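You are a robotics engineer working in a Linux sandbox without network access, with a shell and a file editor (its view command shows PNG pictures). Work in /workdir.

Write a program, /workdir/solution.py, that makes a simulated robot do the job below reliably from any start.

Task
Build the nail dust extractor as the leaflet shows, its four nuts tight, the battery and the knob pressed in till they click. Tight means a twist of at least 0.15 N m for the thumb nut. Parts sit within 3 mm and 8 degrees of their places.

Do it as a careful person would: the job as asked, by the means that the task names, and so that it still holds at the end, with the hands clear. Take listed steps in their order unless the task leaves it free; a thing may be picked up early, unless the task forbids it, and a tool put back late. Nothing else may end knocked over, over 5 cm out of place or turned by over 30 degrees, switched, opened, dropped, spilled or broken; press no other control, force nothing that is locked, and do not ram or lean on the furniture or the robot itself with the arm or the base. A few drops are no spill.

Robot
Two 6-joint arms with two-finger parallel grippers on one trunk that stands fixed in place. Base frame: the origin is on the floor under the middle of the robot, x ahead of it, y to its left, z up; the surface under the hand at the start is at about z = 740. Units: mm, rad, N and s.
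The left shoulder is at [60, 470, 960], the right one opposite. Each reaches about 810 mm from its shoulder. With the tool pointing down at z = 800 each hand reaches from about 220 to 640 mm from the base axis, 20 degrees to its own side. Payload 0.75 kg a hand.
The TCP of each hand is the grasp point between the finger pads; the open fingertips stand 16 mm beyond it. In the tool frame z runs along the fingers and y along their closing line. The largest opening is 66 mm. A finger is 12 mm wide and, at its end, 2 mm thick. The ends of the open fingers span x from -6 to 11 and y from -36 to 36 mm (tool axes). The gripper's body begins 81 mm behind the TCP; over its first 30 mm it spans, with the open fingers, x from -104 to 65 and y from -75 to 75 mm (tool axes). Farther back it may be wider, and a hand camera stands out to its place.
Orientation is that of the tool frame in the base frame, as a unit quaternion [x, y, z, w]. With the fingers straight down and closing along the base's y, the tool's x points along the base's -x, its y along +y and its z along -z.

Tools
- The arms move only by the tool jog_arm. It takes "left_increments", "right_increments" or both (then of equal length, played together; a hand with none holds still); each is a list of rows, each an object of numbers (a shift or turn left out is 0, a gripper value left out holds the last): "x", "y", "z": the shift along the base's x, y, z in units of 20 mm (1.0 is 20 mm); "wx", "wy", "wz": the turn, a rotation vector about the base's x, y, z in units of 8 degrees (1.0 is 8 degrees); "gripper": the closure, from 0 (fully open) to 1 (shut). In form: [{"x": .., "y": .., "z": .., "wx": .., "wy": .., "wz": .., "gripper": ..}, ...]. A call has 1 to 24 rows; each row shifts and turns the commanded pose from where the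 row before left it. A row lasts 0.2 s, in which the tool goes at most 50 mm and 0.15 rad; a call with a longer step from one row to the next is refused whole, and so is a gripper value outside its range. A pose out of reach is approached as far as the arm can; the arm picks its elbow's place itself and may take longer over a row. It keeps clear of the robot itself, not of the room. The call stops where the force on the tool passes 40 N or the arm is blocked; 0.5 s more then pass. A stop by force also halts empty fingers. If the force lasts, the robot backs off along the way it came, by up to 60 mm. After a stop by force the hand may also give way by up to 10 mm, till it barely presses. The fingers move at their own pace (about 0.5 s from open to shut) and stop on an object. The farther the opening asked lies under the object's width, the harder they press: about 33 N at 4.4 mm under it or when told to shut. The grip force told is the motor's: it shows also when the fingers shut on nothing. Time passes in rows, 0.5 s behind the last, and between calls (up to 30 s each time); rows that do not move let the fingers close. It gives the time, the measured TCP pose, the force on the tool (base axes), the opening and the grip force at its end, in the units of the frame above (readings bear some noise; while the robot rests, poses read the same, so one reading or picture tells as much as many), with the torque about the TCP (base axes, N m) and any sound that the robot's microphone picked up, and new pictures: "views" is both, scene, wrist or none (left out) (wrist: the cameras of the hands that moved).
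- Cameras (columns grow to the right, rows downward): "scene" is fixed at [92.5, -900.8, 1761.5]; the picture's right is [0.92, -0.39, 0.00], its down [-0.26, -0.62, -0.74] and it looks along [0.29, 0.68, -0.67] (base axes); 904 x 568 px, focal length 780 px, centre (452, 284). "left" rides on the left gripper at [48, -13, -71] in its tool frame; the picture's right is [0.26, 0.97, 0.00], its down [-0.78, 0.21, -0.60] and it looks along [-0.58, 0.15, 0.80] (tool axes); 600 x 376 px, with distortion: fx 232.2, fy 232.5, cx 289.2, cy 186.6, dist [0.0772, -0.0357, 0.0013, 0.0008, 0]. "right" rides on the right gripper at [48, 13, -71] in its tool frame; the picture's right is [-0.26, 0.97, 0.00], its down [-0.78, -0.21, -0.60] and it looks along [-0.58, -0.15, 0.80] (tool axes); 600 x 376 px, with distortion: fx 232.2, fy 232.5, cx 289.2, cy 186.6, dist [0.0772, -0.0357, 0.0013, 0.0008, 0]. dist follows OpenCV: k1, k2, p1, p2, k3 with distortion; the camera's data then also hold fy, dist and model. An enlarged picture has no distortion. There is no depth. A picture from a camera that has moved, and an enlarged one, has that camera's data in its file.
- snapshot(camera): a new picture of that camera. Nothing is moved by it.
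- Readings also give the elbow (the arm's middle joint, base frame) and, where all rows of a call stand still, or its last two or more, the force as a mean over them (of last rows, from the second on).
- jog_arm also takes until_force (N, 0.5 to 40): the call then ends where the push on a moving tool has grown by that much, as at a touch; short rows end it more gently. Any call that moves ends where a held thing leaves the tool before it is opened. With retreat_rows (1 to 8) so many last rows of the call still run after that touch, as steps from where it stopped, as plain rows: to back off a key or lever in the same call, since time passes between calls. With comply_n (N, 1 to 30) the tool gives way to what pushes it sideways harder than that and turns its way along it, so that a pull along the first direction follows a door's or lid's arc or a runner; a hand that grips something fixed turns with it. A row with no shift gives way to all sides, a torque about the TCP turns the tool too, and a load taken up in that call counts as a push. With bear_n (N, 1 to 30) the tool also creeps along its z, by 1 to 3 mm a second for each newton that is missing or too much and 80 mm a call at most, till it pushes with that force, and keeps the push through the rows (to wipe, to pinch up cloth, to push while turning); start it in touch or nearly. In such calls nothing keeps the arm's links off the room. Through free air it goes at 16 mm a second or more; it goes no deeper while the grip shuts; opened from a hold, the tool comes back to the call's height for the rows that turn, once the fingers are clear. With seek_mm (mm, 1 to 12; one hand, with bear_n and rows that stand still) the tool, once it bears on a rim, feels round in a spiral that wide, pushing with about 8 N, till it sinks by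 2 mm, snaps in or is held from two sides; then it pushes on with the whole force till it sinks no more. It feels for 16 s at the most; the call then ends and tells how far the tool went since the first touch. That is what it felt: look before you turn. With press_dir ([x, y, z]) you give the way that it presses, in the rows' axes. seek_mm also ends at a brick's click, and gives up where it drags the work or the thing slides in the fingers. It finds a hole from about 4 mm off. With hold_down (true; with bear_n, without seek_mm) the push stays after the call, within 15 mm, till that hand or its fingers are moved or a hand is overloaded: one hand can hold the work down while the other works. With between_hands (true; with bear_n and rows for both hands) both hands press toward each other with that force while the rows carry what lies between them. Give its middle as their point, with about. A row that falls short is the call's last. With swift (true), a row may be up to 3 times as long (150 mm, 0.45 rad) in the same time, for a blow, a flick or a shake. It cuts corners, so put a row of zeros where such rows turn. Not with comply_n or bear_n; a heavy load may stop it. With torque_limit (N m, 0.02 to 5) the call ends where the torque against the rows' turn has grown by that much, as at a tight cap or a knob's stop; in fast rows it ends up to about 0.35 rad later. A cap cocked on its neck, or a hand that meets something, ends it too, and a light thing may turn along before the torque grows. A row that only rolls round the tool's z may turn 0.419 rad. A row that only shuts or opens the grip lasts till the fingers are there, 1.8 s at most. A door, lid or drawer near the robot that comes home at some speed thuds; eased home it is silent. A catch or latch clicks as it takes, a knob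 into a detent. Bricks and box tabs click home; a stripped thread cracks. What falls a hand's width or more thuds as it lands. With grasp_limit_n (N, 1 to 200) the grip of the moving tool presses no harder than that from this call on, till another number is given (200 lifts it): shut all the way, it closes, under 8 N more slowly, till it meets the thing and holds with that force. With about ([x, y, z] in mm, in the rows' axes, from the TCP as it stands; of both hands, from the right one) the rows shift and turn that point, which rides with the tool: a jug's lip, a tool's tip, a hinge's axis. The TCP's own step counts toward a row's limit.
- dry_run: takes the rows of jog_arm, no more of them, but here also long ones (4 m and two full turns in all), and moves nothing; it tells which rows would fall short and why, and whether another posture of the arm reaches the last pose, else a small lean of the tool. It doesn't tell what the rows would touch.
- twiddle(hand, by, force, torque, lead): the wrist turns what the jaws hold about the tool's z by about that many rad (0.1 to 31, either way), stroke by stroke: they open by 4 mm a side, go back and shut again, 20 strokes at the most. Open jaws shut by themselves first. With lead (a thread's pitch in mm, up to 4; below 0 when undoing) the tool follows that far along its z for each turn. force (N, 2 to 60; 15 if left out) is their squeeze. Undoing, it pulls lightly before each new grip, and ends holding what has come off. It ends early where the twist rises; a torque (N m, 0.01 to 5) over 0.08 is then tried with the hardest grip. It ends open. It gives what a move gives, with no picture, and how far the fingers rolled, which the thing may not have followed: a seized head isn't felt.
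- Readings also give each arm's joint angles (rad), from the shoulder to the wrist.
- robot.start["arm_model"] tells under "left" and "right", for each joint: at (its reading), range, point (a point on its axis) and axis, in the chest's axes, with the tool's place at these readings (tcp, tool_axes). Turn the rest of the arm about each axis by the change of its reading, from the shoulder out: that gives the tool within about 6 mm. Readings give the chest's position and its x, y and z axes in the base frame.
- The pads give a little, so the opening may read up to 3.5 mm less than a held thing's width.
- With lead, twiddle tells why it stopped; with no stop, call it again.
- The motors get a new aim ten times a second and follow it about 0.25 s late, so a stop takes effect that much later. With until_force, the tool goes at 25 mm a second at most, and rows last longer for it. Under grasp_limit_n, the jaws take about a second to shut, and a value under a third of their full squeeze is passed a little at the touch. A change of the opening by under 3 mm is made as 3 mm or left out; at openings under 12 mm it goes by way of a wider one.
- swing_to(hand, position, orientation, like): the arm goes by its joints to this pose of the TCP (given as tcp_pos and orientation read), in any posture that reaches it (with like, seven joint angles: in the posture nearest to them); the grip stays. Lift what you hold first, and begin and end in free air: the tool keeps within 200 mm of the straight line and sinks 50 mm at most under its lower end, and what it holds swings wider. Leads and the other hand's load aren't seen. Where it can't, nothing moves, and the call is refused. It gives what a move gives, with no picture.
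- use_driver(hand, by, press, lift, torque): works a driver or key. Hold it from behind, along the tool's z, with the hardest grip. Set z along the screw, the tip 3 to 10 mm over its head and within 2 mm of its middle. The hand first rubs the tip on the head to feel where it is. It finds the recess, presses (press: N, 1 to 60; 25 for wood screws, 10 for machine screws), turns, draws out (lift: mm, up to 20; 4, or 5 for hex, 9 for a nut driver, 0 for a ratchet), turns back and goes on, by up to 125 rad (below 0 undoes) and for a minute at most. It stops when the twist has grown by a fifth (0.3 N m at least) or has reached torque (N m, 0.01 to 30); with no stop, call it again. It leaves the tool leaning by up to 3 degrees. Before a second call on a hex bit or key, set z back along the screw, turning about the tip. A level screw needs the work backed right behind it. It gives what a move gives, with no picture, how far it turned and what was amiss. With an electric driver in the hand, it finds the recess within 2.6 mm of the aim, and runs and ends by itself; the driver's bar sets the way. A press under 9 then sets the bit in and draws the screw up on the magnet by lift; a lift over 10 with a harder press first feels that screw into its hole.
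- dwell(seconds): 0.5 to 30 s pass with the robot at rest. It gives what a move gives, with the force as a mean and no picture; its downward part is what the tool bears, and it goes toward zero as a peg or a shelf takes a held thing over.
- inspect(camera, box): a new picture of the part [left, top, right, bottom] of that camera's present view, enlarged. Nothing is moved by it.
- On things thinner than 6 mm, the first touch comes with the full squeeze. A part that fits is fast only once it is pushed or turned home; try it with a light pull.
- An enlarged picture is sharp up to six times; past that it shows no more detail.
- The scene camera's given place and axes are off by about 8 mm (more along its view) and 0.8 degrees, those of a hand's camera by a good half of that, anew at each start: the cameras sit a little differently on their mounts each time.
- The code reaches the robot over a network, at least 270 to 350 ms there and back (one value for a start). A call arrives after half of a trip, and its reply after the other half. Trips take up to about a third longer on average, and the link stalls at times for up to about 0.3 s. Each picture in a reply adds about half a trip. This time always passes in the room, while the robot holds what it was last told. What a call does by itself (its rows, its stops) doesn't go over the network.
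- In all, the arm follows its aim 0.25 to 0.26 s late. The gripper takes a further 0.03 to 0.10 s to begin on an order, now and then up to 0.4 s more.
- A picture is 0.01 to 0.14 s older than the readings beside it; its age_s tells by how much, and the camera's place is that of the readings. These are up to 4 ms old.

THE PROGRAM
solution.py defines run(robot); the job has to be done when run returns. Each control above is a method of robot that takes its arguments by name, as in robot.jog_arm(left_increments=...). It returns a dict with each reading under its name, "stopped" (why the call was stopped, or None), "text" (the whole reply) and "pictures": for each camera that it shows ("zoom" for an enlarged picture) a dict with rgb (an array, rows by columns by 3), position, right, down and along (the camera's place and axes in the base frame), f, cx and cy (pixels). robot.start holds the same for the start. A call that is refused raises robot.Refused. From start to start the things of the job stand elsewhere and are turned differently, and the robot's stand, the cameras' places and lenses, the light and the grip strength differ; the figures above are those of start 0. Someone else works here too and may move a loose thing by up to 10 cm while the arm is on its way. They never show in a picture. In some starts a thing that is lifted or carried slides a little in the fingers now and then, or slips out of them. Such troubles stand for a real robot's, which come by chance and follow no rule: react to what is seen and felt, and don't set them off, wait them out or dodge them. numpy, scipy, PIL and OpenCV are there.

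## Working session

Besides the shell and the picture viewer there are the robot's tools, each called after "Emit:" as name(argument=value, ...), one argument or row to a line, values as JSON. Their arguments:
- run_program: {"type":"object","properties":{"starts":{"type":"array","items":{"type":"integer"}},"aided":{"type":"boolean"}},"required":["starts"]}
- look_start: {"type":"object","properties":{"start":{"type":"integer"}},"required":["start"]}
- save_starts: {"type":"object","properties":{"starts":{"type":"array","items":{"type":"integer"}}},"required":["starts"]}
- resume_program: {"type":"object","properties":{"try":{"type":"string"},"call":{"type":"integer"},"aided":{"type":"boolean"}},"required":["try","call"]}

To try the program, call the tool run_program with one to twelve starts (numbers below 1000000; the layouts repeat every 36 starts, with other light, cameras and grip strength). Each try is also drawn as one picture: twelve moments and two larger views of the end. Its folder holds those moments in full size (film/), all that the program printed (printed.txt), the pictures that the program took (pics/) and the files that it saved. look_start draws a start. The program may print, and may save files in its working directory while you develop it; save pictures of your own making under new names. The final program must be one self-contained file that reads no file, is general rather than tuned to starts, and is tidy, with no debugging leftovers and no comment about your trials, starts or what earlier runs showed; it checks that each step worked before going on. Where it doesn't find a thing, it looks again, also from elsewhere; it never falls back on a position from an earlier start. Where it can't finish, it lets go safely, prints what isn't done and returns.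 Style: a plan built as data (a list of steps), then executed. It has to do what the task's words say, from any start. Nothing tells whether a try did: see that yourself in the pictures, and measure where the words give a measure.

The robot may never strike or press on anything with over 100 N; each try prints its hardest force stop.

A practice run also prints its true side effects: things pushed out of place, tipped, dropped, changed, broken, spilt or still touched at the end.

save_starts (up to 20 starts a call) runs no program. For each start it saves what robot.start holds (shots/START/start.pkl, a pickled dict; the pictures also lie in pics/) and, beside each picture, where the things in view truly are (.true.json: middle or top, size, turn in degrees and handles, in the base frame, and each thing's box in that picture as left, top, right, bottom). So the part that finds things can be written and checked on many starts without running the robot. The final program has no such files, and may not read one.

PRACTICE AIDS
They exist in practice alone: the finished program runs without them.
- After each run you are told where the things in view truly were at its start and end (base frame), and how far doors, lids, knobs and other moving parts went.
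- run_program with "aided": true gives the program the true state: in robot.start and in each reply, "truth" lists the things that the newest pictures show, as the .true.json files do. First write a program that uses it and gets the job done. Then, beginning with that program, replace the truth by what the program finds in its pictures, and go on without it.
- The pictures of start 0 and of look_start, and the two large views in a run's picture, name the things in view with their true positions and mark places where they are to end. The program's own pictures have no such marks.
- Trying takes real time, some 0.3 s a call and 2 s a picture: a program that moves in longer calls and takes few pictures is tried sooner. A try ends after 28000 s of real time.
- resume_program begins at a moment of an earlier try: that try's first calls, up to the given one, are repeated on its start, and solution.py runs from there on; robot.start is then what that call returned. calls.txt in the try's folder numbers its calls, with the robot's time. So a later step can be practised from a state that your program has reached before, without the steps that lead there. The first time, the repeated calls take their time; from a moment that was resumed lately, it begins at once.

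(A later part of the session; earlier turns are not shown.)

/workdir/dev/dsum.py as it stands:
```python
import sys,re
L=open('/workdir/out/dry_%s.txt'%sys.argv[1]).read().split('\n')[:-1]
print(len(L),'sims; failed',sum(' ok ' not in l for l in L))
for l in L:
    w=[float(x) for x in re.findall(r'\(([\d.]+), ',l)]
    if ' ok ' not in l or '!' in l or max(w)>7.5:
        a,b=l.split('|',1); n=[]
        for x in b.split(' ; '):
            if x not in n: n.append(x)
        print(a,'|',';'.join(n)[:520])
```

Emit:
run_program(
  starts=[165,157,155,154,144,163,176,174,175,170,161,156],
)

```text
start 165: the program ran to its end; ended at 3770 s after 1971 calls; force stops 0; side effects: none; picture: runs/038_start165/film.png
truly, at the start (base frame, mm): extractor housing middle [516.0, 158.0, 784.0], turned -93.0 degrees; fan damper middle [395.0, 359.0, 753.0], turned -148.0 degrees; frame spacer middle [370.0, 160.0, 745.0], turned -61.0 degrees; fan damper middle [436.0, 439.0, 753.0], turned 105.0 degrees; frame spacer middle [336.0, 327.0, 745.0], turned -77.0 degrees; fan damper middle [332.0, 220.0, 745.0], turned -42.0 degrees; frame spacer middle [337.0, 581.0, 745.0], turned -55.0 degrees; fan damper middle [325.0, 476.0, 745.0], turned 47.0 degrees; frame spacer middle [353.0, 390.0, 745.0], turned -57.0 degrees; extractor fan middle [548.0, 575.0, 760.0], turned 1.0 degrees; filter frame middle [554.0, 401.0, 759.0], turned -106.0 degrees; filter cassette middle [475.0, -367.0, 750.0], turned -78.0 degrees; filter cassette middle [593.0, -319.0, 755.0], turned 178.0 degrees; extractor grille middle [589.0, -83.0, 763.0], turned -97.0 degrees; wrist rest middle [381.0, -236.0, 763.0], turned -70.0 degrees; thumb nut middle [412.0, -78.0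, 755.0], turned -58.0 degrees
truly, at the end (base frame, mm): extractor housing middle [427.0, 165.0, 784.0], turned -91.0 degrees; filter frame middle [402.0, 192.0, 804.0], turned -91.0 degrees; filter cassette middle [402.0, 164.0, 805.0], turned 89.0 degrees; filter cassette middle [403.0, 218.0, 805.0], turned -91.0 degrees; extractor grille middle [402.0, 192.0, 823.0], turned 89.0 degrees; wrist rest middle [507.0, 190.0, 833.0], turned -91.0 degrees; thumb nut middle [350.0, 245.0, 825.0], turned -146.0 degrees; thumb nut middle [349.0, 140.0, 825.0], turned -13.0 degrees; thumb nut middle [454.0, 138.0, 825.0], turned 31.0 degrees; thumb nut middle [455.0, 243.0, 825.0], turned 148.0 degrees; battery pack middle [460.0, 83.0, 781.0], turned 89.0 degrees; speed knob middle [358.0, 84.0, 795.0], turned -48.0 degrees; fan board middle [500.0, 435.0, 745.0], turned -90.0 degrees
the spacer at 52, -52: the spacer isn't where it was
DONE

start 157: the program ran to its end; ended at 3501 s after 1706 calls; force stops 0; side effects: none; picture: runs/038_start157/film.png
truly, at the start (base frame, mm): extractor housing middle [460.0, 200.0, 784.0], turned -90.0 degrees; fan damper middle [343.0, 660.0, 745.0], turned -19.0 degrees; frame spacer middle [400.0, 644.0, 745.0], turned -99.0 degrees; fan damper middle [308.0, 294.0, 745.0], turned 78.0 degrees; frame spacer middle [385.0, 386.0, 753.0], turned 143.0 degrees; fan damper middle [289.0, 679.0, 745.0], turned -30.0 degrees; frame spacer middle [312.0, 543.0, 753.0], turned -71.0 degrees; fan damper middle [266.0, 348.0, 745.0], turned -136.0 degrees; frame spacer middle [291.0, 146.0, 745.0], turned 172.0 degrees; extractor fan middle [530.0, 566.0, 760.0], turned 54.0 degrees; filter frame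 middle [487.0, 402.0, 759.0], turned -89.0 degrees; filter cassette middle [486.0, -246.0, 755.0], turned 90.0 degrees; filter cassette middle [619.0, -225.0, 755.0], turned 76.0 degrees; extractor grille middle [549.0, -25.0, 763.0], turned 171.0 degrees; wrist rest middle [308.0, -137.0, 763.0], turned 90.0 degrees; thumb nut middle [264.0, 101.0, 747.0], turned 149.0 degrees
truly, at the end (base frame, mm): extractor housing middle [458.0, 203.0, 784.0], turned -91.0 degrees; filter frame middle [433.0, 229.0, 804.0], turned -91.0 degrees; filter cassette middle [433.0, 202.0, 805.0], turned -91.0 degrees; filter cassette middle [434.0, 256.0, 805.0], turned -91.0 degrees; extractor grille middle [433.0, 229.0, 823.0], turned -91.0 degrees; wrist rest middle [538.0, 228.0, 833.0], turned 90.0 degrees; thumb nut middle [487.0, 281.0, 825.0], turned 104.0 degrees; thumb nut middle [382.0, 282.0, 825.0], turned 98.0 degrees; thumb nut middle [485.0, 176.0, 825.0], turned 22.0 degrees; thumb nut middle [380.0, 177.0, 825.0], turned 36.0 degrees; battery pack middle [491.0, 120.0, 781.0], turned -91.0 degrees; speed knob middle [390.0, 122.0, 795.0], turned -13.0 degrees; fan board middle [434.0, 474.0, 745.0], turned -89.0 degrees
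the grille at 0, 0: the way is out of the left arm's reach
DONE

start 155: the program ran to its end; ended at 3537 s after 1843 calls; force stops 0; side effects: none; picture: runs/038_start155/film.png
truly, at the start (base frame, mm): extractor housing middle [510.0, 50.0, 784.0], turned -90.0 degrees; fan damper middle [335.0, 423.0, 745.0], turned -105.0 degrees; frame spacer middle [450.0, 247.0, 753.0], turned 6.0 degrees; fan damper middle [317.0, 124.0, 745.0], turned -133.0 degrees; frame spacer middle [393.0, 572.0, 745.0], turned 55.0 degrees; fan damper middle [332.0, 261.0, 745.0], turned 130.0 degrees; frame spacer middle [361.0, 167.0, 745.0], turned -175.0 degrees; extractor fan middle [562.0, 407.0, 760.0], turned -91.0 degrees; filter frame middle [560.0, 263.0, 759.0], turned -91.0 degrees; filter cassette middle [593.0, -370.0, 758.0], turned -2.0 degrees; filter cassette middle [316.0, -309.0, 750.0], turned -179.0 degrees; extractor grille middle [604.0, -158.0, 763.0], turned -178.0 degrees; wrist rest middle [423.0, -411.0, 761.0], turned -111.0 degrees; thumb nut middle [321.0, -145.0, 747.0], turned 48.0 degrees; thumb nut middle [406.0, -228.0, 755.0], turned 20.0 degrees; thumb nut middle [349.0, 65.0, 747.0], turned -66.0 degrees
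truly, at the end (base frame, mm): extractor housing middle [507.0, 54.0, 784.0], turned -90.0 degrees; filter frame middle [482.0, 80.0, 804.0], turned -90.0 degrees; filter cassette middle [482.0, 107.0, 805.0], turned 90.0 degrees; filter cassette middle [483.0, 52.0, 805.0], turned -90.0 degrees; extractor grille middle [482.0, 81.0, 823.0], turned -90.0 degrees; wrist rest middle [588.0, 80.0, 833.0], turned -90.0 degrees; thumb nut middle [535.0, 28.0, 825.0], turned 18.0 degrees; thumb nut middle [430.0, 133.0, 825.0], turned -43.0 degrees; thumb nut middle [535.0, 133.0, 825.0], turned -121.0 degrees; thumb nut middle [430.0, 28.0, 825.0], turned -174.0 degrees; battery pack middle [542.0, -28.0, 781.0], turned 90.0 degrees; speed knob middle [440.0, -28.0, 795.0], turned -10.0 degrees; fan board middle [509.0, 336.0, 745.0], turned -91.0 degrees; grille board middle [509.0, -237.0, 748.0], turned -91.0 degrees
DONE

start 154: the program ran to its end; ended at 4290 s after 2201 calls; force stops 0; side effects: none; picture: runs/038_start154/film.png
truly, at the start (base frame, mm): extractor housing middle [502.0, -3.0, 784.0], turned 88.0 degrees; fan damper middle [259.0, 323.0, 745.0], turned -173.0 degrees; frame spacer middle [264.0, 248.0, 745.0], turned -110.0 degrees; fan damper middle [293.0, 317.0, 745.0], turned -172.0 degrees; frame spacer middle [277.0, 443.0, 745.0], turned 27.0 degrees; fan damper middle [394.0, 287.0, 753.0], turned 61.0 degrees; frame spacer middle [369.0, 447.0, 753.0], turned 8.0 degrees; fan damper middle [326.0, 53.0, 745.0], turned 13.0 degrees; frame spacer middle [282.0, 404.0, 745.0], turned 75.0 degrees; extractor fan middle [511.0, 495.0, 758.0], turned 12.0 degrees; filter frame middle [531.0, 244.0, 759.0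], turned -85.0 degrees; filter cassette middle [481.0, -496.0, 750.0], turned 54.0 degrees; filter cassette middle [615.0, -390.0, 755.0], turned -97.0 degrees; extractor grille middle [502.0, -223.0, 763.0], turned -90.0 degrees; wrist rest middle [344.0, -341.0, 763.0], turned -90.0 degrees; thumb nut middle [290.0, -116.0, 747.0], turned -155.0 degrees
truly, at the end (base frame, mm): extractor housing middle [477.0, 7.0, 784.0], turned 87.0 degrees; filter frame middle [501.0, -21.0, 804.0], turned -94.0 degrees; filter cassette middle [503.0, 6.0, 805.0], turned -94.0 degrees; filter cassette middle [499.0, -47.0, 805.0], turned -94.0 degrees; extractor grille middle [500.0, -21.0, 823.0], turned -93.0 degrees; wrist rest middle [395.0, -15.0, 833.0], turned -93.0 degrees; thumb nut middle [451.0, 35.0, 825.0], turned 175.0 degrees; thumb nut middle [550.0, -76.0, 825.0], turned 126.0 degrees; thumb nut middle [556.0, 29.0, 825.0], turned 105.0 degrees; thumb nut middle [445.0, -70.0, 825.0], turned -118.0 degrees; battery pack middle [447.0, 91.0, 781.0], turned 87.0 degrees; speed knob middle [549.0, 85.0, 795.0], turned -4.0 degrees; fan board middle [473.0, 311.0, 745.0], turned -85.0 degrees; grille board middle [450.0, -285.0, 748.0], turned -90.0 degrees
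the damper at -52, 52: the damper isn't where it was
the spacer at -52, 52: there is no free way for the right hand
the spacer at -52, 52: there is no free way for the right hand
the spacer at -52, -52: the spacer doesn't sit right in the hand
the grille at 0, 0: stopped in row 18 (right hand): the held thing left the tool; the commanded pose is now the measured one
DONE

start 144: the program ran to its end; ended at 3434 s after 1784 calls; force stops 0; side effects: none; picture: runs/038_start144/film.png
truly, at the start (base frame, mm): extractor housing middle [511.0, 155.0, 784.0], turned -89.0 degrees; fan damper middle [341.0, 471.0, 745.0], turned 39.0 degrees; frame spacer middle [684.0, 294.0, 745.0], turned -134.0 degrees; fan damper middle [413.0, 342.0, 753.0], turned -103.0 degrees; fan damper middle [346.0, 161.0, 745.0], turned 131.0 degrees; frame spacer middle [424.0, 544.0, 753.0], turned -102.0 degrees; fan damper middle [370.0, 283.0, 745.0], turned 19.0 degrees; frame spacer middle [482.0, 359.0, 753.0], turned -69.0 degrees; extractor fan middle [538.0, 620.0, 760.0], turned -126.0 degrees; filter frame middle [563.0, 406.0, 759.0], turned -90.0 degrees; filter cassette middle [494.0, -249.0, 758.0], turned 118.0 degrees; filter cassette middle [683.0, -291.0, 755.0], turned -144.0 degrees; extractor grille middle [566.0, -67.0, 763.0], turned -88.0 degrees; wrist rest middle [355.0, -106.0, 761.0], turned -101.0 degrees; thumb nut middle [445.0, -18.0, 755.0], turned 148.0 degrees; thumb nut middle [370.0, 56.0, 747.0], turned -100.0 degrees
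truly, at the end (base frame, mm): extractor housing middle [503.0, 162.0, 784.0], turned -90.0 degrees; extractor fan middle [478.0, 188.0, 770.0], turned 180.0 degrees; filter frame middle [478.0, 188.0, 804.0], turned -90.0 degrees; filter cassette middle [478.0, 161.0, 805.0], turned -90.0 degrees; filter cassette middle [478.0, 215.0, 805.0], turned -90.0 degrees; extractor grille middle [478.0, 188.0, 823.0], turned 90.0 degrees; wrist rest middle [583.0, 187.0, 833.0], turned -90.0 degrees; thumb nut middle [425.0, 136.0, 825.0], turned 94.0 degrees; thumb nut middle [425.0, 241.0, 825.0], turned 169.0 degrees; thumb nut middle [530.0, 240.0, 825.0], turned -68.0 degrees; thumb nut middle [530.0, 135.0, 825.0], turned 93.0 degrees; battery pack middle [537.0, 80.0, 781.0], turned 90.0 degrees; speed knob middle [435.0, 80.0, 795.0], turned 132.0 degrees; fan board middle [512.0, 478.0, 745.0], turned -90.0 degrees
the knob at -42, -108: the knob doesn't sit right in the hand
DONE

start 163: the program ran to its end; ended at 3731 s after 2003 calls; force stops 0; side effects: none; picture: runs/038_start163/film.png
truly, at the start (base frame, mm): extractor housing middle [513.0, 45.0, 784.0], turned -92.0 degrees; fan damper middle [369.0, 354.0, 745.0], turned 73.0 degrees; frame spacer middle [405.0, 240.0, 753.0], turned -33.0 degrees; fan damper middle [524.0, 521.0, 749.0], turned -158.0 degrees; fan damper middle [448.0, 313.0, 753.0], turned 100.0 degrees; frame spacer middle [436.0, 479.0, 753.0], turned -28.0 degrees; fan damper middle [343.0, 321.0, 745.0], turned 6.0 degrees; frame spacer middle [329.0, 408.0, 745.0], turned -70.0 degrees; extractor fan middle [700.0, 467.0, 760.0], turned 155.0 degrees; filter frame middle [600.0, 282.0,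 759.0], turned 4.0 degrees; filter cassette middle [392.0, -150.0, 758.0], turned -56.0 degrees; filter cassette middle [579.0, -498.0, 750.0], turned -8.0 degrees; extractor grille middle [552.0, -173.0, 763.0], turned -90.0 degrees; wrist rest middle [407.0, -383.0, 763.0], turned -87.0 degrees; thumb nut middle [355.0, -55.0, 747.0], turned 4.0 degrees; thumb nut middle [326.0, 25.0, 747.0], turned 131.0 degrees
truly, at the end (base frame, mm): extractor housing middle [513.0, 44.0, 784.0], turned -92.0 degrees; extractor fan middle [489.0, 70.0, 770.0], turned 88.0 degrees; filter frame middle [489.0, 71.0, 804.0], turned 88.0 degrees; filter cassette middle [488.0, 43.0, 805.0], turned 89.0 degrees; filter cassette middle [490.0, 97.0, 805.0], turned -91.0 degrees; extractor grille middle [488.0, 71.0, 823.0], turned -92.0 degrees; wrist rest middle [594.0, 68.0, 833.0], turned -91.0 degrees; thumb nut middle [539.0, 17.0, 825.0], turned -60.0 degrees; thumb nut middle [542.0, 122.0, 825.0], turned 101.0 degrees; thumb nut middle [437.0, 125.0, 825.0], turned 137.0 degrees; thumb nut middle [435.0, 20.0, 825.0], turned -139.0 degrees; battery pack middle [545.0, -39.0, 781.0], turned 88.0 degrees; speed knob middle [443.0, -36.0, 795.0], turned 92.0 degrees; fan board middle [550.0, 366.0, 745.0], turned -96.0 degrees; grille board middle [500.0, -235.0, 748.0], turned -90.0 degrees
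the damper at 52, 52: the damper isn't where it was
the fan at 0, 0: stopped in row 7 (left hand): the held thing left the tool; the commanded pose is now the measured one
the wrist rest at 105, 0: it doesn't go in
DONE

start 176: the program ran to its end; ended at 3218 s after 1678 calls; force stops 0; side effects: none; picture: runs/038_start176/film.png
truly, at the start (base frame, mm): extractor housing middle [460.0, 50.0, 784.0], turned -90.0 degrees; fan damper middle [603.0, 474.0, 747.0], turned 101.0 degrees; frame spacer middle [287.0, 299.0, 745.0], turned -18.0 degrees; fan damper middle [290.0, 162.0, 745.0], turned 86.0 degrees; frame spacer middle [336.0, 323.0, 746.0], turned -76.0 degrees; fan damper middle [277.0, 214.0, 745.0], turned 152.0 degrees; frame spacer middle [458.0, 447.0, 753.0], turned -173.0 degrees; fan damper middle [263.0, -103.0, 745.0], turned -179.0 degrees; frame spacer middle [283.0, 370.0, 745.0], turned -98.0 degrees; extractor fan middle [411.0, 525.0, 757.0], turned -166.0 degrees; filter frame middle [553.0, 325.0, 759.0], turned 69.0 degrees; filter cassette middle [439.0, -497.0, 750.0], turned 104.0 degrees; filter cassette middle [592.0, -365.0, 758.0], turned -116.0 degrees; extractor grille middle [502.0, -173.0, 763.0], turned -90.0 degrees; wrist rest middle [344.0, -302.0, 763.0], turned -87.0 degrees; thumb nut middle [274.0, 102.0, 747.0], turned 121.0 degrees
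truly, at the end (base frame, mm): extractor housing middle [450.0, 62.0, 784.0], turned -92.0 degrees; filter frame middle [426.0, 90.0, 804.0], turned 88.0 degrees; filter cassette middle [428.0, 116.0, 805.0], turned -92.0 degrees; filter cassette middle [425.0, 62.0, 805.0], turned -92.0 degrees; extractor grille middle [426.0, 90.0, 823.0], turned -92.0 degrees; wrist rest middle [531.0, 85.0, 833.0], turned -92.0 degrees; thumb nut middle [481.0, 140.0, 825.0], turned 87.0 degrees; thumb nut middle [476.0, 35.0, 825.0], turned 64.0 degrees; thumb nut middle [376.0, 144.0, 825.0], turned -157.0 degrees; thumb nut middle [372.0, 39.0, 825.0], turned -178.0 degrees; battery pack middle [481.0, -21.0, 781.0], turned -92.0 degrees; speed knob middle [380.0, -17.0, 795.0], turned 55.0 degrees; fan board middle [480.0, 345.0, 745.0], turned -80.0 degrees; grille board middle [450.0, -235.0, 748.0], turned -90.0 degrees
the battery at 60, -108: the battery isn't where it was
DONE

start 174: the program ran to its end; ended at 3719 s after 1917 calls; force stops 0; side effects: none; picture: runs/038_start174/film.png
truly, at the start (base frame, mm): extractor housing middle [516.0, 45.0, 784.0], turned -88.0 degrees; fan damper middle [321.0, 383.0, 745.0], turned -27.0 degrees; frame spacer middle [414.0, 321.0, 753.0], turned -61.0 degrees; fan damper middle [375.0, 158.0, 745.0], turned -128.0 degrees; fan damper middle [446.0, 316.0, 753.0], turned 108.0 degrees; frame spacer middle [353.0, 77.0, 745.0], turned 72.0 degrees; fan damper middle [324.0, 268.0, 745.0], turned 120.0 degrees; frame spacer middle [340.0, 39.0, 745.0], turned 123.0 degrees; extractor fan middle [524.0, 428.0, 760.0], turned 62.0 degrees; filter frame middle [553.0, 256.0, 759.0], turned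 -88.0 degrees; filter cassette middle [647.0, -449.0, 750.0], turned 148.0 degrees; filter cassette middle [382.0, -479.0, 750.0], turned 23.0 degrees; extractor grille middle [552.0, -173.0, 763.0], turned -90.0 degrees; wrist rest middle [377.0, -283.0, 763.0], turned -46.0 degrees; thumb nut middle [360.0, -9.0, 747.0], turned 88.0 degrees; thumb nut middle [441.0, -112.0, 755.0], turned -82.0 degrees
truly, at the end (base frame, mm): extractor housing middle [513.0, 50.0, 784.0], turned -90.0 degrees; extractor fan middle [489.0, 76.0, 770.0], turned 0.0 degrees; filter frame middle [488.0, 77.0, 804.0], turned -90.0 degrees; filter cassette middle [489.0, 103.0, 805.0], turned 90.0 degrees; filter cassette middle [489.0, 50.0, 805.0], turned 90.0 degrees; extractor grille middle [488.0, 77.0, 823.0], turned -90.0 degrees; wrist rest middle [594.0, 76.0, 833.0], turned 90.0 degrees; thumb nut middle [541.0, 128.0, 825.0], turned 50.0 degrees; thumb nut middle [436.0, 129.0, 825.0], turned -166.0 degrees; thumb nut middle [435.0, 24.0, 825.0], turned 122.0 degrees; thumb nut middle [540.0, 23.0, 825.0], turned -126.0 degrees; battery pack middle [547.0, -32.0, 781.0], turned 90.0 degrees; speed knob middle [446.0, -32.0, 795.0], turned -24.0 degrees; fan board middle [498.0, 326.0, 745.0], turned -88.0 degrees; grille board middle [500.0, -235.0, 748.0], turned -90.0 degrees
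the spacer at 52, -52: there is no free way for the left hand
DONE

start 175: the program ran to its end; ended at 3342 s after 1705 calls; force stops 0; side effects: none; picture: runs/038_start175/film.png
truly, at the start (base frame, mm): extractor housing middle [462.0, 93.0, 784.0], turned -89.0 degrees; fan damper middle [389.0, 457.0, 753.0], turned -17.0 degrees; frame spacer middle [387.0, 380.0, 753.0], turned -139.0 degrees; fan damper middle [302.0, 154.0, 745.0], turned -85.0 degrees; frame spacer middle [319.0, 369.0, 753.0], turned -20.0 degrees; fan damper middle [484.0, 586.0, 745.0], turned -165.0 degrees; frame spacer middle [337.0, 599.0, 745.0], turned -157.0 degrees; frame spacer middle [653.0, 285.0, 745.0], turned -55.0 degrees; extractor fan middle [573.0, 494.0, 760.0], turned -175.0 degrees; filter frame middle [464.0, 293.0, 759.0], turned 179.0 degrees; filter cassette middle [532.0, -402.0, 750.0], turned 119.0 degrees; filter cassette middle [343.0, -82.0, 758.0], turned 145.0 degrees; extractor grille middle [502.0, -123.0, 763.0], turned -90.0 degrees; wrist rest middle [337.0, -297.0, 763.0], turned 77.0 degrees; thumb nut middle [302.0, 84.0, 747.0], turned 109.0 degrees; thumb nut middle [533.0, -258.0, 755.0], turned -27.0 degrees
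truly, at the end (base frame, mm): extractor housing middle [461.0, 94.0, 784.0], turned -89.0 degrees; filter frame middle [436.0, 120.0, 804.0], turned -89.0 degrees; filter cassette middle [436.0, 92.0, 805.0], turned -89.0 degrees; filter cassette middle [435.0, 146.0, 805.0], turned 91.0 degrees; extractor grille middle [435.0, 119.0, 823.0], turned -89.0 degrees; wrist rest middle [541.0, 121.0, 833.0], turned 91.0 degrees; thumb nut middle [489.0, 68.0, 825.0], turned 58.0 degrees; thumb nut middle [382.0, 170.0, 825.0], turned -91.0 degrees; thumb nut middle [384.0, 65.0, 825.0], turned -157.0 degrees; thumb nut middle [487.0, 173.0, 825.0], turned 167.0 degrees; battery pack middle [498.0, 12.0, 781.0], turned 91.0 degrees; speed knob middle [396.0, 10.0, 795.0], turned 26.0 degrees; fan board middle [450.0, 385.0, 745.0], turned -90.0 degrees; grille board middle [450.0, -185.0, 748.0], turned -90.0 degrees
the nut at -52, 52: the nut isn't where it was
DONE

start 170: the program ran to its end; ended at 3151 s after 1438 calls; force stops 0; side effects: none; picture: runs/038_start170/film.png
truly, at the start (base frame, mm): extractor housing middle [517.0, 9.0, 784.0], turned -90.0 degrees; fan damper middle [315.0, 345.0, 745.0], turned 13.0 degrees; frame spacer middle [330.0, 204.0, 745.0], turned -180.0 degrees; fan damper middle [446.0, 212.0, 753.0], turned 45.0 degrees; frame spacer middle [388.0, 468.0, 745.0], turned 69.0 degrees; fan damper middle [449.0, 475.0, 745.0], turned -129.0 degrees; frame spacer middle [338.0, -67.0, 745.0], turned -6.0 degrees; fan damper middle [322.0, 448.0, 745.0], turned -138.0 degrees; frame spacer middle [373.0, -62.0, 745.0], turned 128.0 degrees; extractor fan middle [592.0, 407.0, 760.0], turned -167.0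 degrees; filter frame middle [596.0, 229.0, 759.0], turned 47.0 degrees; filter cassette middle [325.0, -236.0, 750.0], turned -11.0 degrees; filter cassette middle [634.0, -379.0, 758.0], turned 8.0 degrees; extractor grille middle [552.0, -223.0, 763.0], turned -90.0 degrees; wrist rest middle [394.0, -341.0, 763.0], turned -90.0 degrees; thumb nut middle [571.0, -452.0, 747.0], turned -160.0 degrees
truly, at the end (base frame, mm): extractor housing middle [464.0, 24.0, 784.0], turned -88.0 degrees; frame spacer middle [490.0, 104.0, 788.0], turned 180.0 degrees; frame spacer middle [493.0, -2.0, 788.0], turned -49.0 degrees; fan damper middle [490.0, 103.0, 753.0], turned -167.0 degrees; frame spacer middle [352.0, 15.0, 745.0], turned -16.0 degrees; frame spacer middle [384.0, 100.0, 788.0], turned 112.0 degrees; extractor fan middle [439.0, 49.0, 770.0], turned -178.0 degrees; filter frame middle [596.0, 229.0, 759.0], turned 47.0 degrees; filter cassette middle [325.0, -236.0, 750.0], turned -11.0 degrees; filter cassette middle [634.0, -379.0, 758.0], turned 8.0 degrees; extractor grille middle [552.0, -223.0, 763.0], turned -90.0 degrees; wrist rest middle [544.0, 53.0, 833.0], turned 92.0 degrees; thumb nut middle [571.0, -452.0, 747.0], turned -160.0 degrees; thumb nut middle [480.0, -489.0, 747.0], turned 89.0 degrees; thumb nut middle [393.0, -145.0, 755.0], turned -157.0 degrees; thumb nut middle [369.0, 211.0, 755.0], turned -109.0 degrees
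the survey: stopped in row 21 (left hand): the arm was blocked (upper arm on something outside); the commanded pose is now the measured one
the damper at 52, 52: the spacer isn't where it was
the spacer at -52, -52: the spacer can't be got out of the housing's way
the spacer at -52, -52: the spacer can't be got out of the housing's way
the spacer at -52, -52: the spacer can't be got out of the housing's way
the spacer at -52, -52: the spacer can't be got out of the housing's way
the spacer at -52, -52: the spacer can't be got out of the housing's way
the spacer at -52, -52: the spacer can't be got out of the housing's way
the spacer at -52, -52: the spacer can't be got out of the housing's way
the spacer at -52, -52: the spacer can't be got out of the housing's way
the spacer at -52, -52: the spacer can't be got out of the housing's way
the spacer at -52, -52: the spacer can't be got out of the housing's way
the spacer at -52, -52: the spacer can't be got out of the housing's way
the spacer at -52, -52: the spacer can't be got out of the housing's way
the wrist rest at 105, 0: the way is out of the right arm's reach
the wrist rest at 105, 0: the way is out of the right arm's reach
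the wrist rest at 105, 0: the way is out of the right arm's reach
the wrist rest at 105, 0: the way is out of the right arm's reach
the wrist rest at 105, 0: the way is out of the right arm's reach
the wrist rest at 105, 0: the way is out of the right arm's reach
FAILED [0]

start 161: the program ran to its end; ended at 3128 s after 1637 calls; force stops 0; side effects: none; picture: runs/038_start161/film.png
truly, at the start (base frame, mm): extractor housing middle [429.0, 7.0, 784.0], turned -90.0 degrees; fan damper middle [423.0, 217.0, 753.0], turned 70.0 degrees; frame spacer middle [279.0, 441.0, 745.0], turned -119.0 degrees; fan damper middle [353.0, 400.0, 753.0], turned 161.0 degrees; frame spacer middle [286.0, 285.0, 745.0], turned 83.0 degrees; fan damper middle [430.0, 509.0, 745.0], turned 3.0 degrees; frame spacer middle [380.0, 209.0, 753.0], turned -123.0 degrees; fan damper middle [300.0, 155.0, 747.0], turned 91.0 degrees; extractor fan middle [502.0, 357.0, 760.0], turned -90.0 degrees; filter frame middle [538.0, 208.0, 759.0], turned 17.0 degrees; filter cassette middle [546.0, -339.0, 758.0], turned -90.0 degrees; filter cassette middle [601.0, -425.0, 757.0], turned 52.0 degrees; extractor grille middle [502.0, -223.0, 763.0], turned -90.0 degrees; wrist rest middle [389.0, -469.0, 760.0], turned 74.0 degrees; thumb nut middle [281.0, -141.0, 747.0], turned 110.0 degrees; thumb nut middle [629.0, -106.0, 747.0], turned 25.0 degrees
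truly, at the end (base frame, mm): extractor housing middle [428.0, 4.0, 784.0], turned -91.0 degrees; filter frame middle [404.0, 31.0, 804.0], turned 89.0 degrees; filter cassette middle [404.0, 4.0, 805.0], turned -91.0 degrees; filter cassette middle [404.0, 57.0, 805.0], turned 89.0 degrees; extractor grille middle [403.0, 31.0, 823.0], turned -91.0 degrees; wrist rest middle [509.0, 28.0, 833.0], turned -91.0 degrees; thumb nut middle [455.0, -23.0, 825.0], turned 91.0 degrees; thumb nut middle [350.0, -21.0, 825.0], turned 34.0 degrees; thumb nut middle [458.0, 82.0, 825.0], turned 121.0 degrees; thumb nut middle [353.0, 84.0, 825.0], turned -9.0 degrees; battery pack middle [461.0, -79.0, 781.0], turned -91.0 degrees; speed knob middle [360.0, -77.0, 795.0], turned -50.0 degrees; fan board middle [450.0, 285.0, 745.0], turned -90.0 degrees; grille board middle [450.0, -285.0, 748.0], turned -90.0 degrees
the fan at 0, 0: stopped in row 7 (left hand): the held thing left the tool; the commanded pose is now the measured one
DONE

start 156: the program ran to its end; ended at 3577 s after 1860 calls; force stops 0; side effects: none; picture: runs/038_start156/film.png
truly, at the start (base frame, mm): extractor housing middle [513.0, 41.0, 784.0], turned -90.0 degrees; fan damper middle [334.0, 334.0, 745.0], turned -5.0 degrees; frame spacer middle [332.0, 154.0, 745.0], turned -155.0 degrees; fan damper middle [448.0, 177.0, 753.0], turned -92.0 degrees; frame spacer middle [341.0, 397.0, 745.0], turned -107.0 degrees; fan damper middle [440.0, 328.0, 753.0], turned -34.0 degrees; frame spacer middle [329.0, 121.0, 745.0], turned 168.0 degrees; fan damper middle [373.0, -49.0, 745.0], turned -134.0 degrees; frame spacer middle [326.0, 16.0, 745.0], turned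 -32.0 degrees; extractor fan middle [588.0, 424.0, 760.0], turned 34.0 degrees; filter frame middle [588.0, 242.0, 759.0], turned -86.0 degrees; filter cassette middle [598.0, -479.0, 750.0], turned 47.0 degrees; filter cassette middle [577.0, -316.0, 758.0], turned -157.0 degrees; extractor grille middle [552.0, -173.0, 763.0], turned -90.0 degrees; wrist rest middle [452.0, -489.0, 755.0], turned -39.0 degrees; thumb nut middle [335.0, -256.0, 747.0], turned -148.0 degrees
truly, at the end (base frame, mm): extractor housing middle [512.0, 39.0, 784.0], turned -92.0 degrees; filter frame middle [487.0, 66.0, 804.0], turned -92.0 degrees; filter cassette middle [486.0, 39.0, 805.0], turned 88.0 degrees; filter cassette middle [488.0, 93.0, 805.0], turned 87.0 degrees; extractor grille middle [487.0, 67.0, 823.0], turned -92.0 degrees; wrist rest middle [593.0, 62.0, 833.0], turned 87.0 degrees; thumb nut middle [437.0, 121.0, 825.0], turned 158.0 degrees; thumb nut middle [538.0, 12.0, 825.0], turned 102.0 degrees; thumb nut middle [542.0, 117.0, 825.0], turned -59.0 degrees; thumb nut middle [433.0, 16.0, 825.0], turned -173.0 degrees; battery pack middle [543.0, -44.0, 781.0], turned 88.0 degrees; speed knob middle [441.0, -40.0, 795.0], turned -128.0 degrees; fan board middle [511.0, 320.0, 745.0], turned -90.0 degrees; grille board middle [500.0, -235.0, 748.0], turned -90.0 degrees
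DONE
```

```bash
cd /workdir; grep -v '  fit\|TEXT\|  dip\|  turn\|   down\|   load\|   gap\|   housing q\|anchor' runs/038_start170/log.txt | cut -c1-190 | sed -n 1,125p; python dev/dsum.py f
```

```text
   STOP 141 jog_arm stopped in row 21 (left hand): the arm was blocked (upper arm on something outside); the commanded pose is now the measured one
 TROUBLE stopped in row 21 (left hand): the arm was blocked (upper arm on something outside); the commanded pose is now the measured one call 141
 EX 252 [ 399.9 -341.6  752. ] ['wrist rest'] ('wrist rest', array([ 397.7, -337.8,  747.9]), 'tilt 0')
 EX 256 [ 630.  -377.8  752. ] ['cassette'] ('cassette', array([ 638.3, -376.5,  750.8]), 'tilt 0')
 EX 260 [ 313.2 -247.9  752. ] ['cassette'] ('cassette', array([ 328.4, -231.6,  739.3]), 'tilt 2')
 EX 266 [594.6 420.  752. ] ['fan', 'battery'] ('fan', array([592.9, 412. , 744.3]), 'tilt 0')
 EX 271 [ 247.1 -248.1  752. ] ['battery'] None
 EX 275 [ 497.1 -339.8  752. ] ['battery'] ('battery', array([ 498. , -335.5,  749.1]), 'tilt 0')
 EX 279 [ 565.  -216.6  754. ] ['grille'] ('grille', array([ 556.5, -220.1,  758.5]), 'tilt 0')
 EX 284 [592.  242.4 754. ] ['frame'] ('frame', array([599.2, 233.3, 745.3]), 'tilt 0')
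 EX 289 [ 572.8 -450.2  752. ] ['nut', 'knob'] ('nut', array([ 574.7, -450.1,  742.8]), 'tilt 0')
 EX 293 [ 481.3 -486.6  752. ] ['nut', 'knob'] ('nut', array([ 484.2, -487. ,  741.5]), 'tilt 0')
 EX 297 [ 398.2 -139.8  752. ] ['nut', 'knob'] ('nut', array([ 397.8, -141.4,  747.1]), 'tilt 0')
 EX 301 [ 321.5 -310.5  752. ] ['nut', 'knob'] ('knob', array([ 324.3, -309.4,  739.4]), 'tilt 0')
 EX 305 [349.1 -21.8 752. ] ['nut'] ('nut', array([349.1, -19.1, 738.9]), 'tilt 0')
 EX 310 [448.7 215.  752. ] ['damper'] ('damper', array([448.4, 214.8, 747.7]), 'tilt 0')
 EX 314 [448.5 472.4 752. ] ['damper'] ('damper', array([449. , 478.8, 737.2]), 'tilt 0')
 EX 318 [322.5 447.  752. ] ['damper'] ('damper', array([322.3, 450.8, 738. ]), 'tilt 0')
 EX 322 [315. 347. 752.] ['damper'] ('damper', array([316.6, 346.8, 737.2]), 'tilt 0')
 EX 326 [388.7 465.5 752. ] ['spacer'] ('spacer', array([389.5, 470.8, 736.7]), 'tilt 0')
 EX 331 [341.5 -66.8 752. ] ['spacer'] ('spacer', array([343.6, -66.2, 741.5]), 'tilt 0')
 EX 335 [338.4 196.6 752. ] ['spacer'] ('spacer', array([331.9, 205.4, 739.3]), 'tilt 0')
 EX 339 [376.5 -57.1 752. ] ['spacer'] ('spacer', array([379.2, -60.6, 740.5]), 'tilt 0')
CK 00 call 339 t 818.5
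housing [497.2  38.7 739.1] -0.6149914004367213 props 5 things 20
STEP 0 the damper at 52, 52 call 339 real 692 cpu 89
 TAKE nut [349.1 -19.1 738.9] tilt 0 left lean 0->0 cost 0.0  [372.  212.4 740. ] call 339
 TROUBLE the nut  call 365
 EX 369 [372.3 212.5 747.3] ['nut'] ('nut', array([371.4, 213.6, 747.5]), 'tilt 0')
 TAKE spacer [343.6 -66.2 741.5] tilt 0 right lean 0->0 cost 0.1  [ 572.  -337.6  748. ] call 369
 TROUBLE the spacer isn't where it was call 374
 RECOVER call 374
 TAKE spacer [379.2 -60.6 740.5] tilt 0 right lean 0->0 cost 0.0  [ 422.  -212.6  748. ] call 377
 TROUBLE the spacer  call 404
 EX 408 [ 421.5 -212.3  755.4] ['spacer'] ('spacer', array([ 421.9, -211.5,  748. ]), 'tilt 0')
 SEARCH 408 ['spacer'] 150
 EX 429 [391.2  11.8 752. ] ['spacer'] ('spacer', array([388.8,  18.4, 737.8]), 'tilt 0')
 POKE left lean 0
 PULL [-53.8  11.4   0. ] gap 3.8 call 440
   MOVE_HOUSING q0.28 [-53.8  11.4   0.    0.    0.    0. ]
   MOVE_HOUSING q0.36 [-0.   2.1 -0.4 -0.1  0.1  2.4]
 TAKE damper [449.  478.8 737.2] tilt 0 left lean 0->0 cost 0.1  True call 451
   insert True over -3.0 err [-0.8 -0.3 -2.5 -0.1  0.8  0.1] push 0.8 call 481
   sighted q0.65 53 [-0.1 -0.2 -0.2 -0.3 -0.3  0. ] call 485
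CK 01 call 485 t 1133.4
STEP 1 the damper at 52, -52 call 485 real 1073 cpu 224
 TAKE damper [448.4 214.8 747.7] tilt 0 left lean 20->20 cost 1.1  True call 485
   insert True over -4.0 err [ 0.1 -0.4 -0.3  0.1  0.4  0.1] push 0.4 call 514
   sighted q0.76 49 [ 0.2  0.4 -0.3 -0.4 -0.  -0. ] call 518
CK 02 call 518 t 1183.6
STEP 2 the damper at -52, 52 call 518 real 1096 cpu 225
 TAKE damper [316.6 346.8 737.2] tilt 0 left lean 5->5 cost 0.1  True call 518
   insert True over -3.0 err [-0.1  0.2 -0.2  0.4  0.2  0.1] push 1.4 call 546
   sighted q0.81 50 [-0.6 -0.7 -0.6  0.  -0.1  0. ] call 550
CK 03 call 550 t 1232.7
STEP 3 the damper at -52, -52 call 550 real 1116 cpu 226
 TAKE damper [322.3 450.8 738. ] tilt 0 left lean 5->5 cost 0.6  True call 550
   insert True over -4.4 err [-0.3 -0.5  1.5  0.4  0.4  0.1] push -1.6 call 582
   sighted q0.86 42 [-0.1  0.  -0.1 -0.1  0.   0. ] call 586
CK 04 call 586 t 1294.1
STEP 4 the fan at 0, 0 call 586 real 1142 cpu 227
 TAKE fan [592.9 412.  744.3] tilt 0 left lean 0->0 cost 0.1  True call 588
   insert True over 0.1 err [-0.5  0.3 -9.8  0.3  0.4  0. ] push 8.2 call 634
   sighted q0.92 306 [ 0.2 -0.2  0.2 -0.3  0.1 -0. ] call 638
CK 05 call 638 t 1371.2
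STEP 5 the spacer at 52, 52 call 638 real 1198 cpu 229
 TAKE spacer [331.9 205.4 739.3] tilt 0 left lean 0->0 cost 0.1  True call 638
   insert True over -2.6 err [-0.7  0.1 -0.4  0.3  0.1  0.2] push 0.9 call 669
   sighted q0.77 49 [ 0.4  0.7 -0.2 -0.   0.  -0. ] call 673
CK 06 call 673 t 1424.2
STEP 6 the spacer at 52, -52 call 673 real 1231 cpu 232
 TAKE spacer [389.5 470.8 736.7] tilt 0 left lean 20->20 cost 1.2  True call 673
   insert False over -7.4 err [ 0.  -0.   4.7  0.5  0.1 -0.1] push -1.1 call 707
   insert True over -2.8 err [-0.7  0.8 -0.8  0.7  0.5  0.1] push 0.9 call 728
   sighted q0.89 66 [ 0.2 -0.1  0.5 -0.1 -0.   0. ] call 732
CK 07 call 732 t 1508.5
STEP 7 the spacer at -52, 52 call 732 real 1284 cpu 235
 TAKE spacer [ 421.9 -211.5  748. ] tilt 0 right lean 25->25 cost 1.7  True call 732
   insert True over -2.6 err [-0.4 -0.2 -0.8 -0.2  0.3  0.1] push 0.7 call 764
   sighted q0.78 39 [-0.4  0.4  0.1  0.1  0.1 -0. ] call 768
CK 08 call 768 t 1567.8
STEP 8 the spacer at -52, -52 call 768 real 1321 cpu 238
 TROUBLE the spacer can't be got out of the housing's way call 768
 RECOVER call 768
   MOVE_HOUSING q0.63 [ 0.2  0.7 -0.8 -0.1  0.  -0.2]
 TROUBLE the spacer can't be got out of the housing's way call 771
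 RECOVER call 771
 TROUBLE the spacer can't be got out of the housing's way call 774
 RECOVER call 774
 TROUBLE the spacer can't be got out of the housing's way call 777
 RECOVER call 777
 TROUBLE the spacer can't be got out of the housing's way call 780
 RECOVER call 780
 TROUBLE the spacer can't be got out of the housing's way call 783
 RECOVER call 783
 TROUBLE the spacer can't be got out of the housing's way call 786
 RECOVER call 786
 TROUBLE the spacer can't be got out of the housing's way call 789
 RECOVER call 789
 TROUBLE the spacer can't be got out of the housing's way call 792
 RECOVER call 792
 TROUBLE the spacer can't be got out of the housing's way call 795
 RECOVER call 795
 TROUBLE the spacer can't be got out of the housing's way call 798
 RECOVER call 798
 TROUBLE the spacer can't be got out of the housing's way call 801
 TROUBLE the spacer at -52, -52 failed 12 times call 801
Traceback (most recent call last):
  File "solution.py", line 2599, in main
    try: do_steps(P,w,part)
         ~~~~~~~~^^^^^^^^^^
  File "solution.py", line 2573, in do_steps
    w.do(PLAN[i]); del w.bench.real; checkpoint(P,w,'%02d'%(i+1))
    ~~~~^^^^^^^^^
  File "solution.py", line 2268, in do
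    self.persist(step, lambda: self.complete(step), lambda: self.recover(step))
    ~~~~~~~~~~~~^^^^^^^^^^^^^^^^^^^^^^^^^^^^^^^^^^^^^^^^^^^^^^^^^^^^^^^^^^^^^^^
  File "solution.py", line 2260, in persist
    raise Trouble("%s failed %d times" % (name, self.TRIES))
<run_path>.Trouble: the spacer at -52, -52 failed 12 times

STEP 17 the knob at -42, -108 call 802 real 1763 cpu 511
 TAKE knob [ 324.3 -309.4  739.4] tilt 0 right lean 0->0 cost 0.3  True call 802
   wiggle 2 z 814.4 err [-0.5 -0.1 -4.9 -0.2  0.6 -0.1] push 6.6
   insert True over -0.6 err [-1.  -0.1 -6.3 -0.3  0.6  0. ] push 6.9 call 833
72 sims; failed 1
035_start49 seed 4 L13 ok 50s carries 25 worst [(4.9, 'battery', 'r', 45, 'stop'), (9.9, 'battery', 'r', 50, 'stop')]  |  nut>[281. 222.];cassette>[ 566. -154.];nut>[452. -41.]
034_start35 seed 4 L35 FAILED the damper at -52, -52 59s carries 3 worst [(0.2, 'damper', 'l', 5, ''), (0.7, 'damper', 'r', 10, '')]  |  fan>[518. 381.];!the damper at -52, -52: the damper can't be got to its place @complete>fit>fetch
035_start49 seed 5 L13 ok 55s carries 25 worst [(4.9, 'battery', 'r', 45, 'stop'), (9.9, 'battery', 'r', 50, 'stop')]  |  damper>[344. 627.];frame>[528. 392.]
```

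```bash
cd /workdir && cat src/g_survey.py; grep -l 'blocked' runs/03*/log.txt
```

```text
# ---------------------------------------------------------------- finding the housing

HOUSING_CORNERS = np.array([(x, y, 60) for x in (-82, 132) for y in (-134, 82)])


def merit(fit):
    return fit.quality * min(1, fit.count / 300)


def find_housing(bench):
    """Looks over the table till the housing shows, and makes it the mark for the calibration."""
    arm = bench.arms[0]
    for place, lean in (((350, 100, 1040), 0), ((370, 200, 1060), 0.2), ((330, 30, 1060), 0.25), ((300, 150, 1080), 0.1)):
        bench.travel(arm, hand_pose(place, 0, lean))
        view = arm.look()
        guesses = search([view], HOUSING, grid([470, 80, TABLE], 130, 200, 8), np.radians(np.arange(-180, 180, 5.0)), 8)
        fit = max((Fit([view], HOUSING, guess, moved_spread(spread(9, 4), guess[:3, 3] - view.eye)
                       + spread([10, 10, 1], [0.1, 0.1, 4])) for _, guess in guesses), key=merit)
        if merit(fit) > 0.48:
            bench.calibration.add_mark("housing", flat([*fit.pose[:2, 3], TABLE], yaw_of(fit.pose)))
            bench.calibration.add(arm, view, "housing", fit)
            bench.lay_out(bench.calibration.mark("housing"))
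            return
    raise Trouble("the housing isn't to be seen")


def telling_poses(bench, arm, count):
    """Poses from which a view of the housing tells most about the arm."""
    calibration, options = bench.calibration, []
    target = carry(bench.housing, (20, -30, 50))
    for _ in range(2500):
        distance, *angles = bench.chance.uniform([200, -2, -0.4, -0.5], [420, 2, 0.8, 0.5])
        tool = bench.aimed(arm, target, distance, *angles)
        q = arm.easy_posture(tool)
        if q is not None and abs(q[3]) < 1 and len(options) < 250 and bench.room(carry(tool, arm.skin()), enough=70).min() > 60:
            camera = arm.camera(tool)
            noise = moved_spread(spread(0.25, 0.06), target - camera[:3, 3]) + spread(distance ** 2 / 3e5, distance / 3000)
            options.append((tool, calibration.miss(arm, q, "housing", camera, bench.housing)[1], noise))
    doubt, chosen = calibration.covariance, []
    while options and len(chosen) < count:
        gains = [np.linalg.det(slopes @ doubt @ slopes.T + noise) / np.linalg.det(noise) for _, slopes, noise in options]
        tool, slopes, noise = options.pop(np.argmax(gains))
        doubt = doubt - doubt @ slopes.T @ np.linalg.solve(slopes @ doubt @ slopes.T + noise, slopes @ doubt)
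        chosen.append(arm.posture(tool))
    return chosen


def sight_housing(bench, arm):
    """Adds the present view of the housing to the calibration, if it shows well."""
    view = arm.look()
    guess, doubt = bench.calibration.expect(arm, view, "housing")
    twists = bench.chance.multivariate_normal(np.zeros(6), doubt, 25 if np.trace(doubt[:3, :3]) > 50 else 2)
    starts = [guess] + [nudged(guess, twist, guess[:3, 3]) for twist in twists]
    fit = max((Fit([view], HOUSING, guess, doubt, start=start) for start in starts), key=merit)
    fit = Fit([arm.zoom(carry(fit.pose, HOUSING_CORNERS), 12), view], HOUSING, guess, doubt * 25, Fit.FINE, fit.pose)
    if merit(fit) > 0.48:
        bench.calibration.add(arm, view, "housing", fit)
        bench.lay_out(bench.calibration.mark("housing"))


def calibrate(bench):
    def missing():
        return 10 - sum(sighting[0] is arm for sighting in bench.calibration.sightings)

    for arm in bench.arms:
        arm.anchor()
    if not bench.calibration.marks:
        find_housing(bench)
    for arm in bench.arms:
        for _ in range(3):
            postures = telling_poses(bench, arm, missing())
            while postures:
                q = postures.pop(np.argmin([np.abs(q - arm.aim).max() for q in postures]))
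                goal = arm.chain.forward(q + arm.offsets)
                if bench.way(arm, goal) is not None:
                    bench.travel(arm, goal)
                    sight_housing(bench, arm)
        if missing() > 3:
            raise Trouble("the %s arm can't be calibrated" % arm.side)
        arm.slack = 1.5


# ---------------------------------------------------------------- finding the parts

def work_space(bench, height):
    """Spots where parts may lie: just over the table, and over what stands on it up to this height."""
    spots = grid(bench.middle + [35, -20, 12], 280, 560, 20)
    for _ in range(10):
        spots[bench.room(spots, MATS, 6) < 5, 2] += 10
    return spots[spots[:, 2] < TABLE + height]


def shows_well(view, spots):
    """Which spots lie near, steeply below, and in the part of the picture that the fingers leave free."""
    sights = view.eye - spots
    return ((np.abs(view.project(spots) - [290, 56]) < [270, 46]).all(1) & (np.linalg.norm(sights, axis=1) < 430)
            & (np.linalg.norm(sights[:, :2], axis=1) < 0.9 * sights[:, 2]))


def sweep(bench, spots, strays):
    """Views that between them show these spots, but for so many stray ones."""
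    lens = {arm: View(arm.lens, None) for arm in bench.arms}
    while len(spots) > strays:
        options = []
        for _ in range(600):
            arm = bench.arms[bench.chance.integers(2)]
            target = spots[bench.chance.integers(len(spots))]
            tool = bench.aimed(arm, target, *bench.chance.uniform([260, -1.6, -0.5], [340, 1.6, 0.7]))
            q, view = arm.easy_posture(tool), lens[arm]
            if q is not None:
                view.pose = arm.camera(tool)
                shown = shows_well(view, spots)
                effort = 1.5 + np.abs(q - arm.aim).max() + 2 * (arm in bench.away)
                options.append((shown.sum() / effort, arm, tool, shown))
        for _, arm, tool, shown in sorted(options, key=lambda option: -option[0])[:60]:
            shown &= bench.in_sight(arm.camera(tool)[:3, 3], spots, MATS)
            if shown.any() and bench.is_free(arm, tool) and bench.way(arm, tool) is not None:
                break
        else:
            return
        bench.travel(arm, tool)
        spots = spots[~shown]
        yield arm.look()


def find_props(bench, views):
    """The mats and the leaflet, which the hands have to keep clear of."""
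    for name, (shape, offset, reach) in PROPS.items():
        spot = bench.middle + offset
        near = [view.behind(bench.solids(but=["leaflet"])) for view in
                sorted(views, key=lambda view: -view.shows(spot + shape.edges[:, :3]).sum())[:8]]
        guesses = search(near, shape, grid(spot, *reach, 6), np.radians(np.arange(-24, 25, 2.0)), 4, 3)
        fit = max((Fit(near, shape, guess, spread([6, 6, 1], [0.1, 0.1, 2]), Fit.WIDE) for _, guess in guesses),
                  key=lambda fit: fit.support)
        if fit.quality > 0.25:
            yield name, (shape, flat([*fit.pose[:2, 3], TABLE], yaw_of(fit.pose)))
runs/038_start170/log.txt
```

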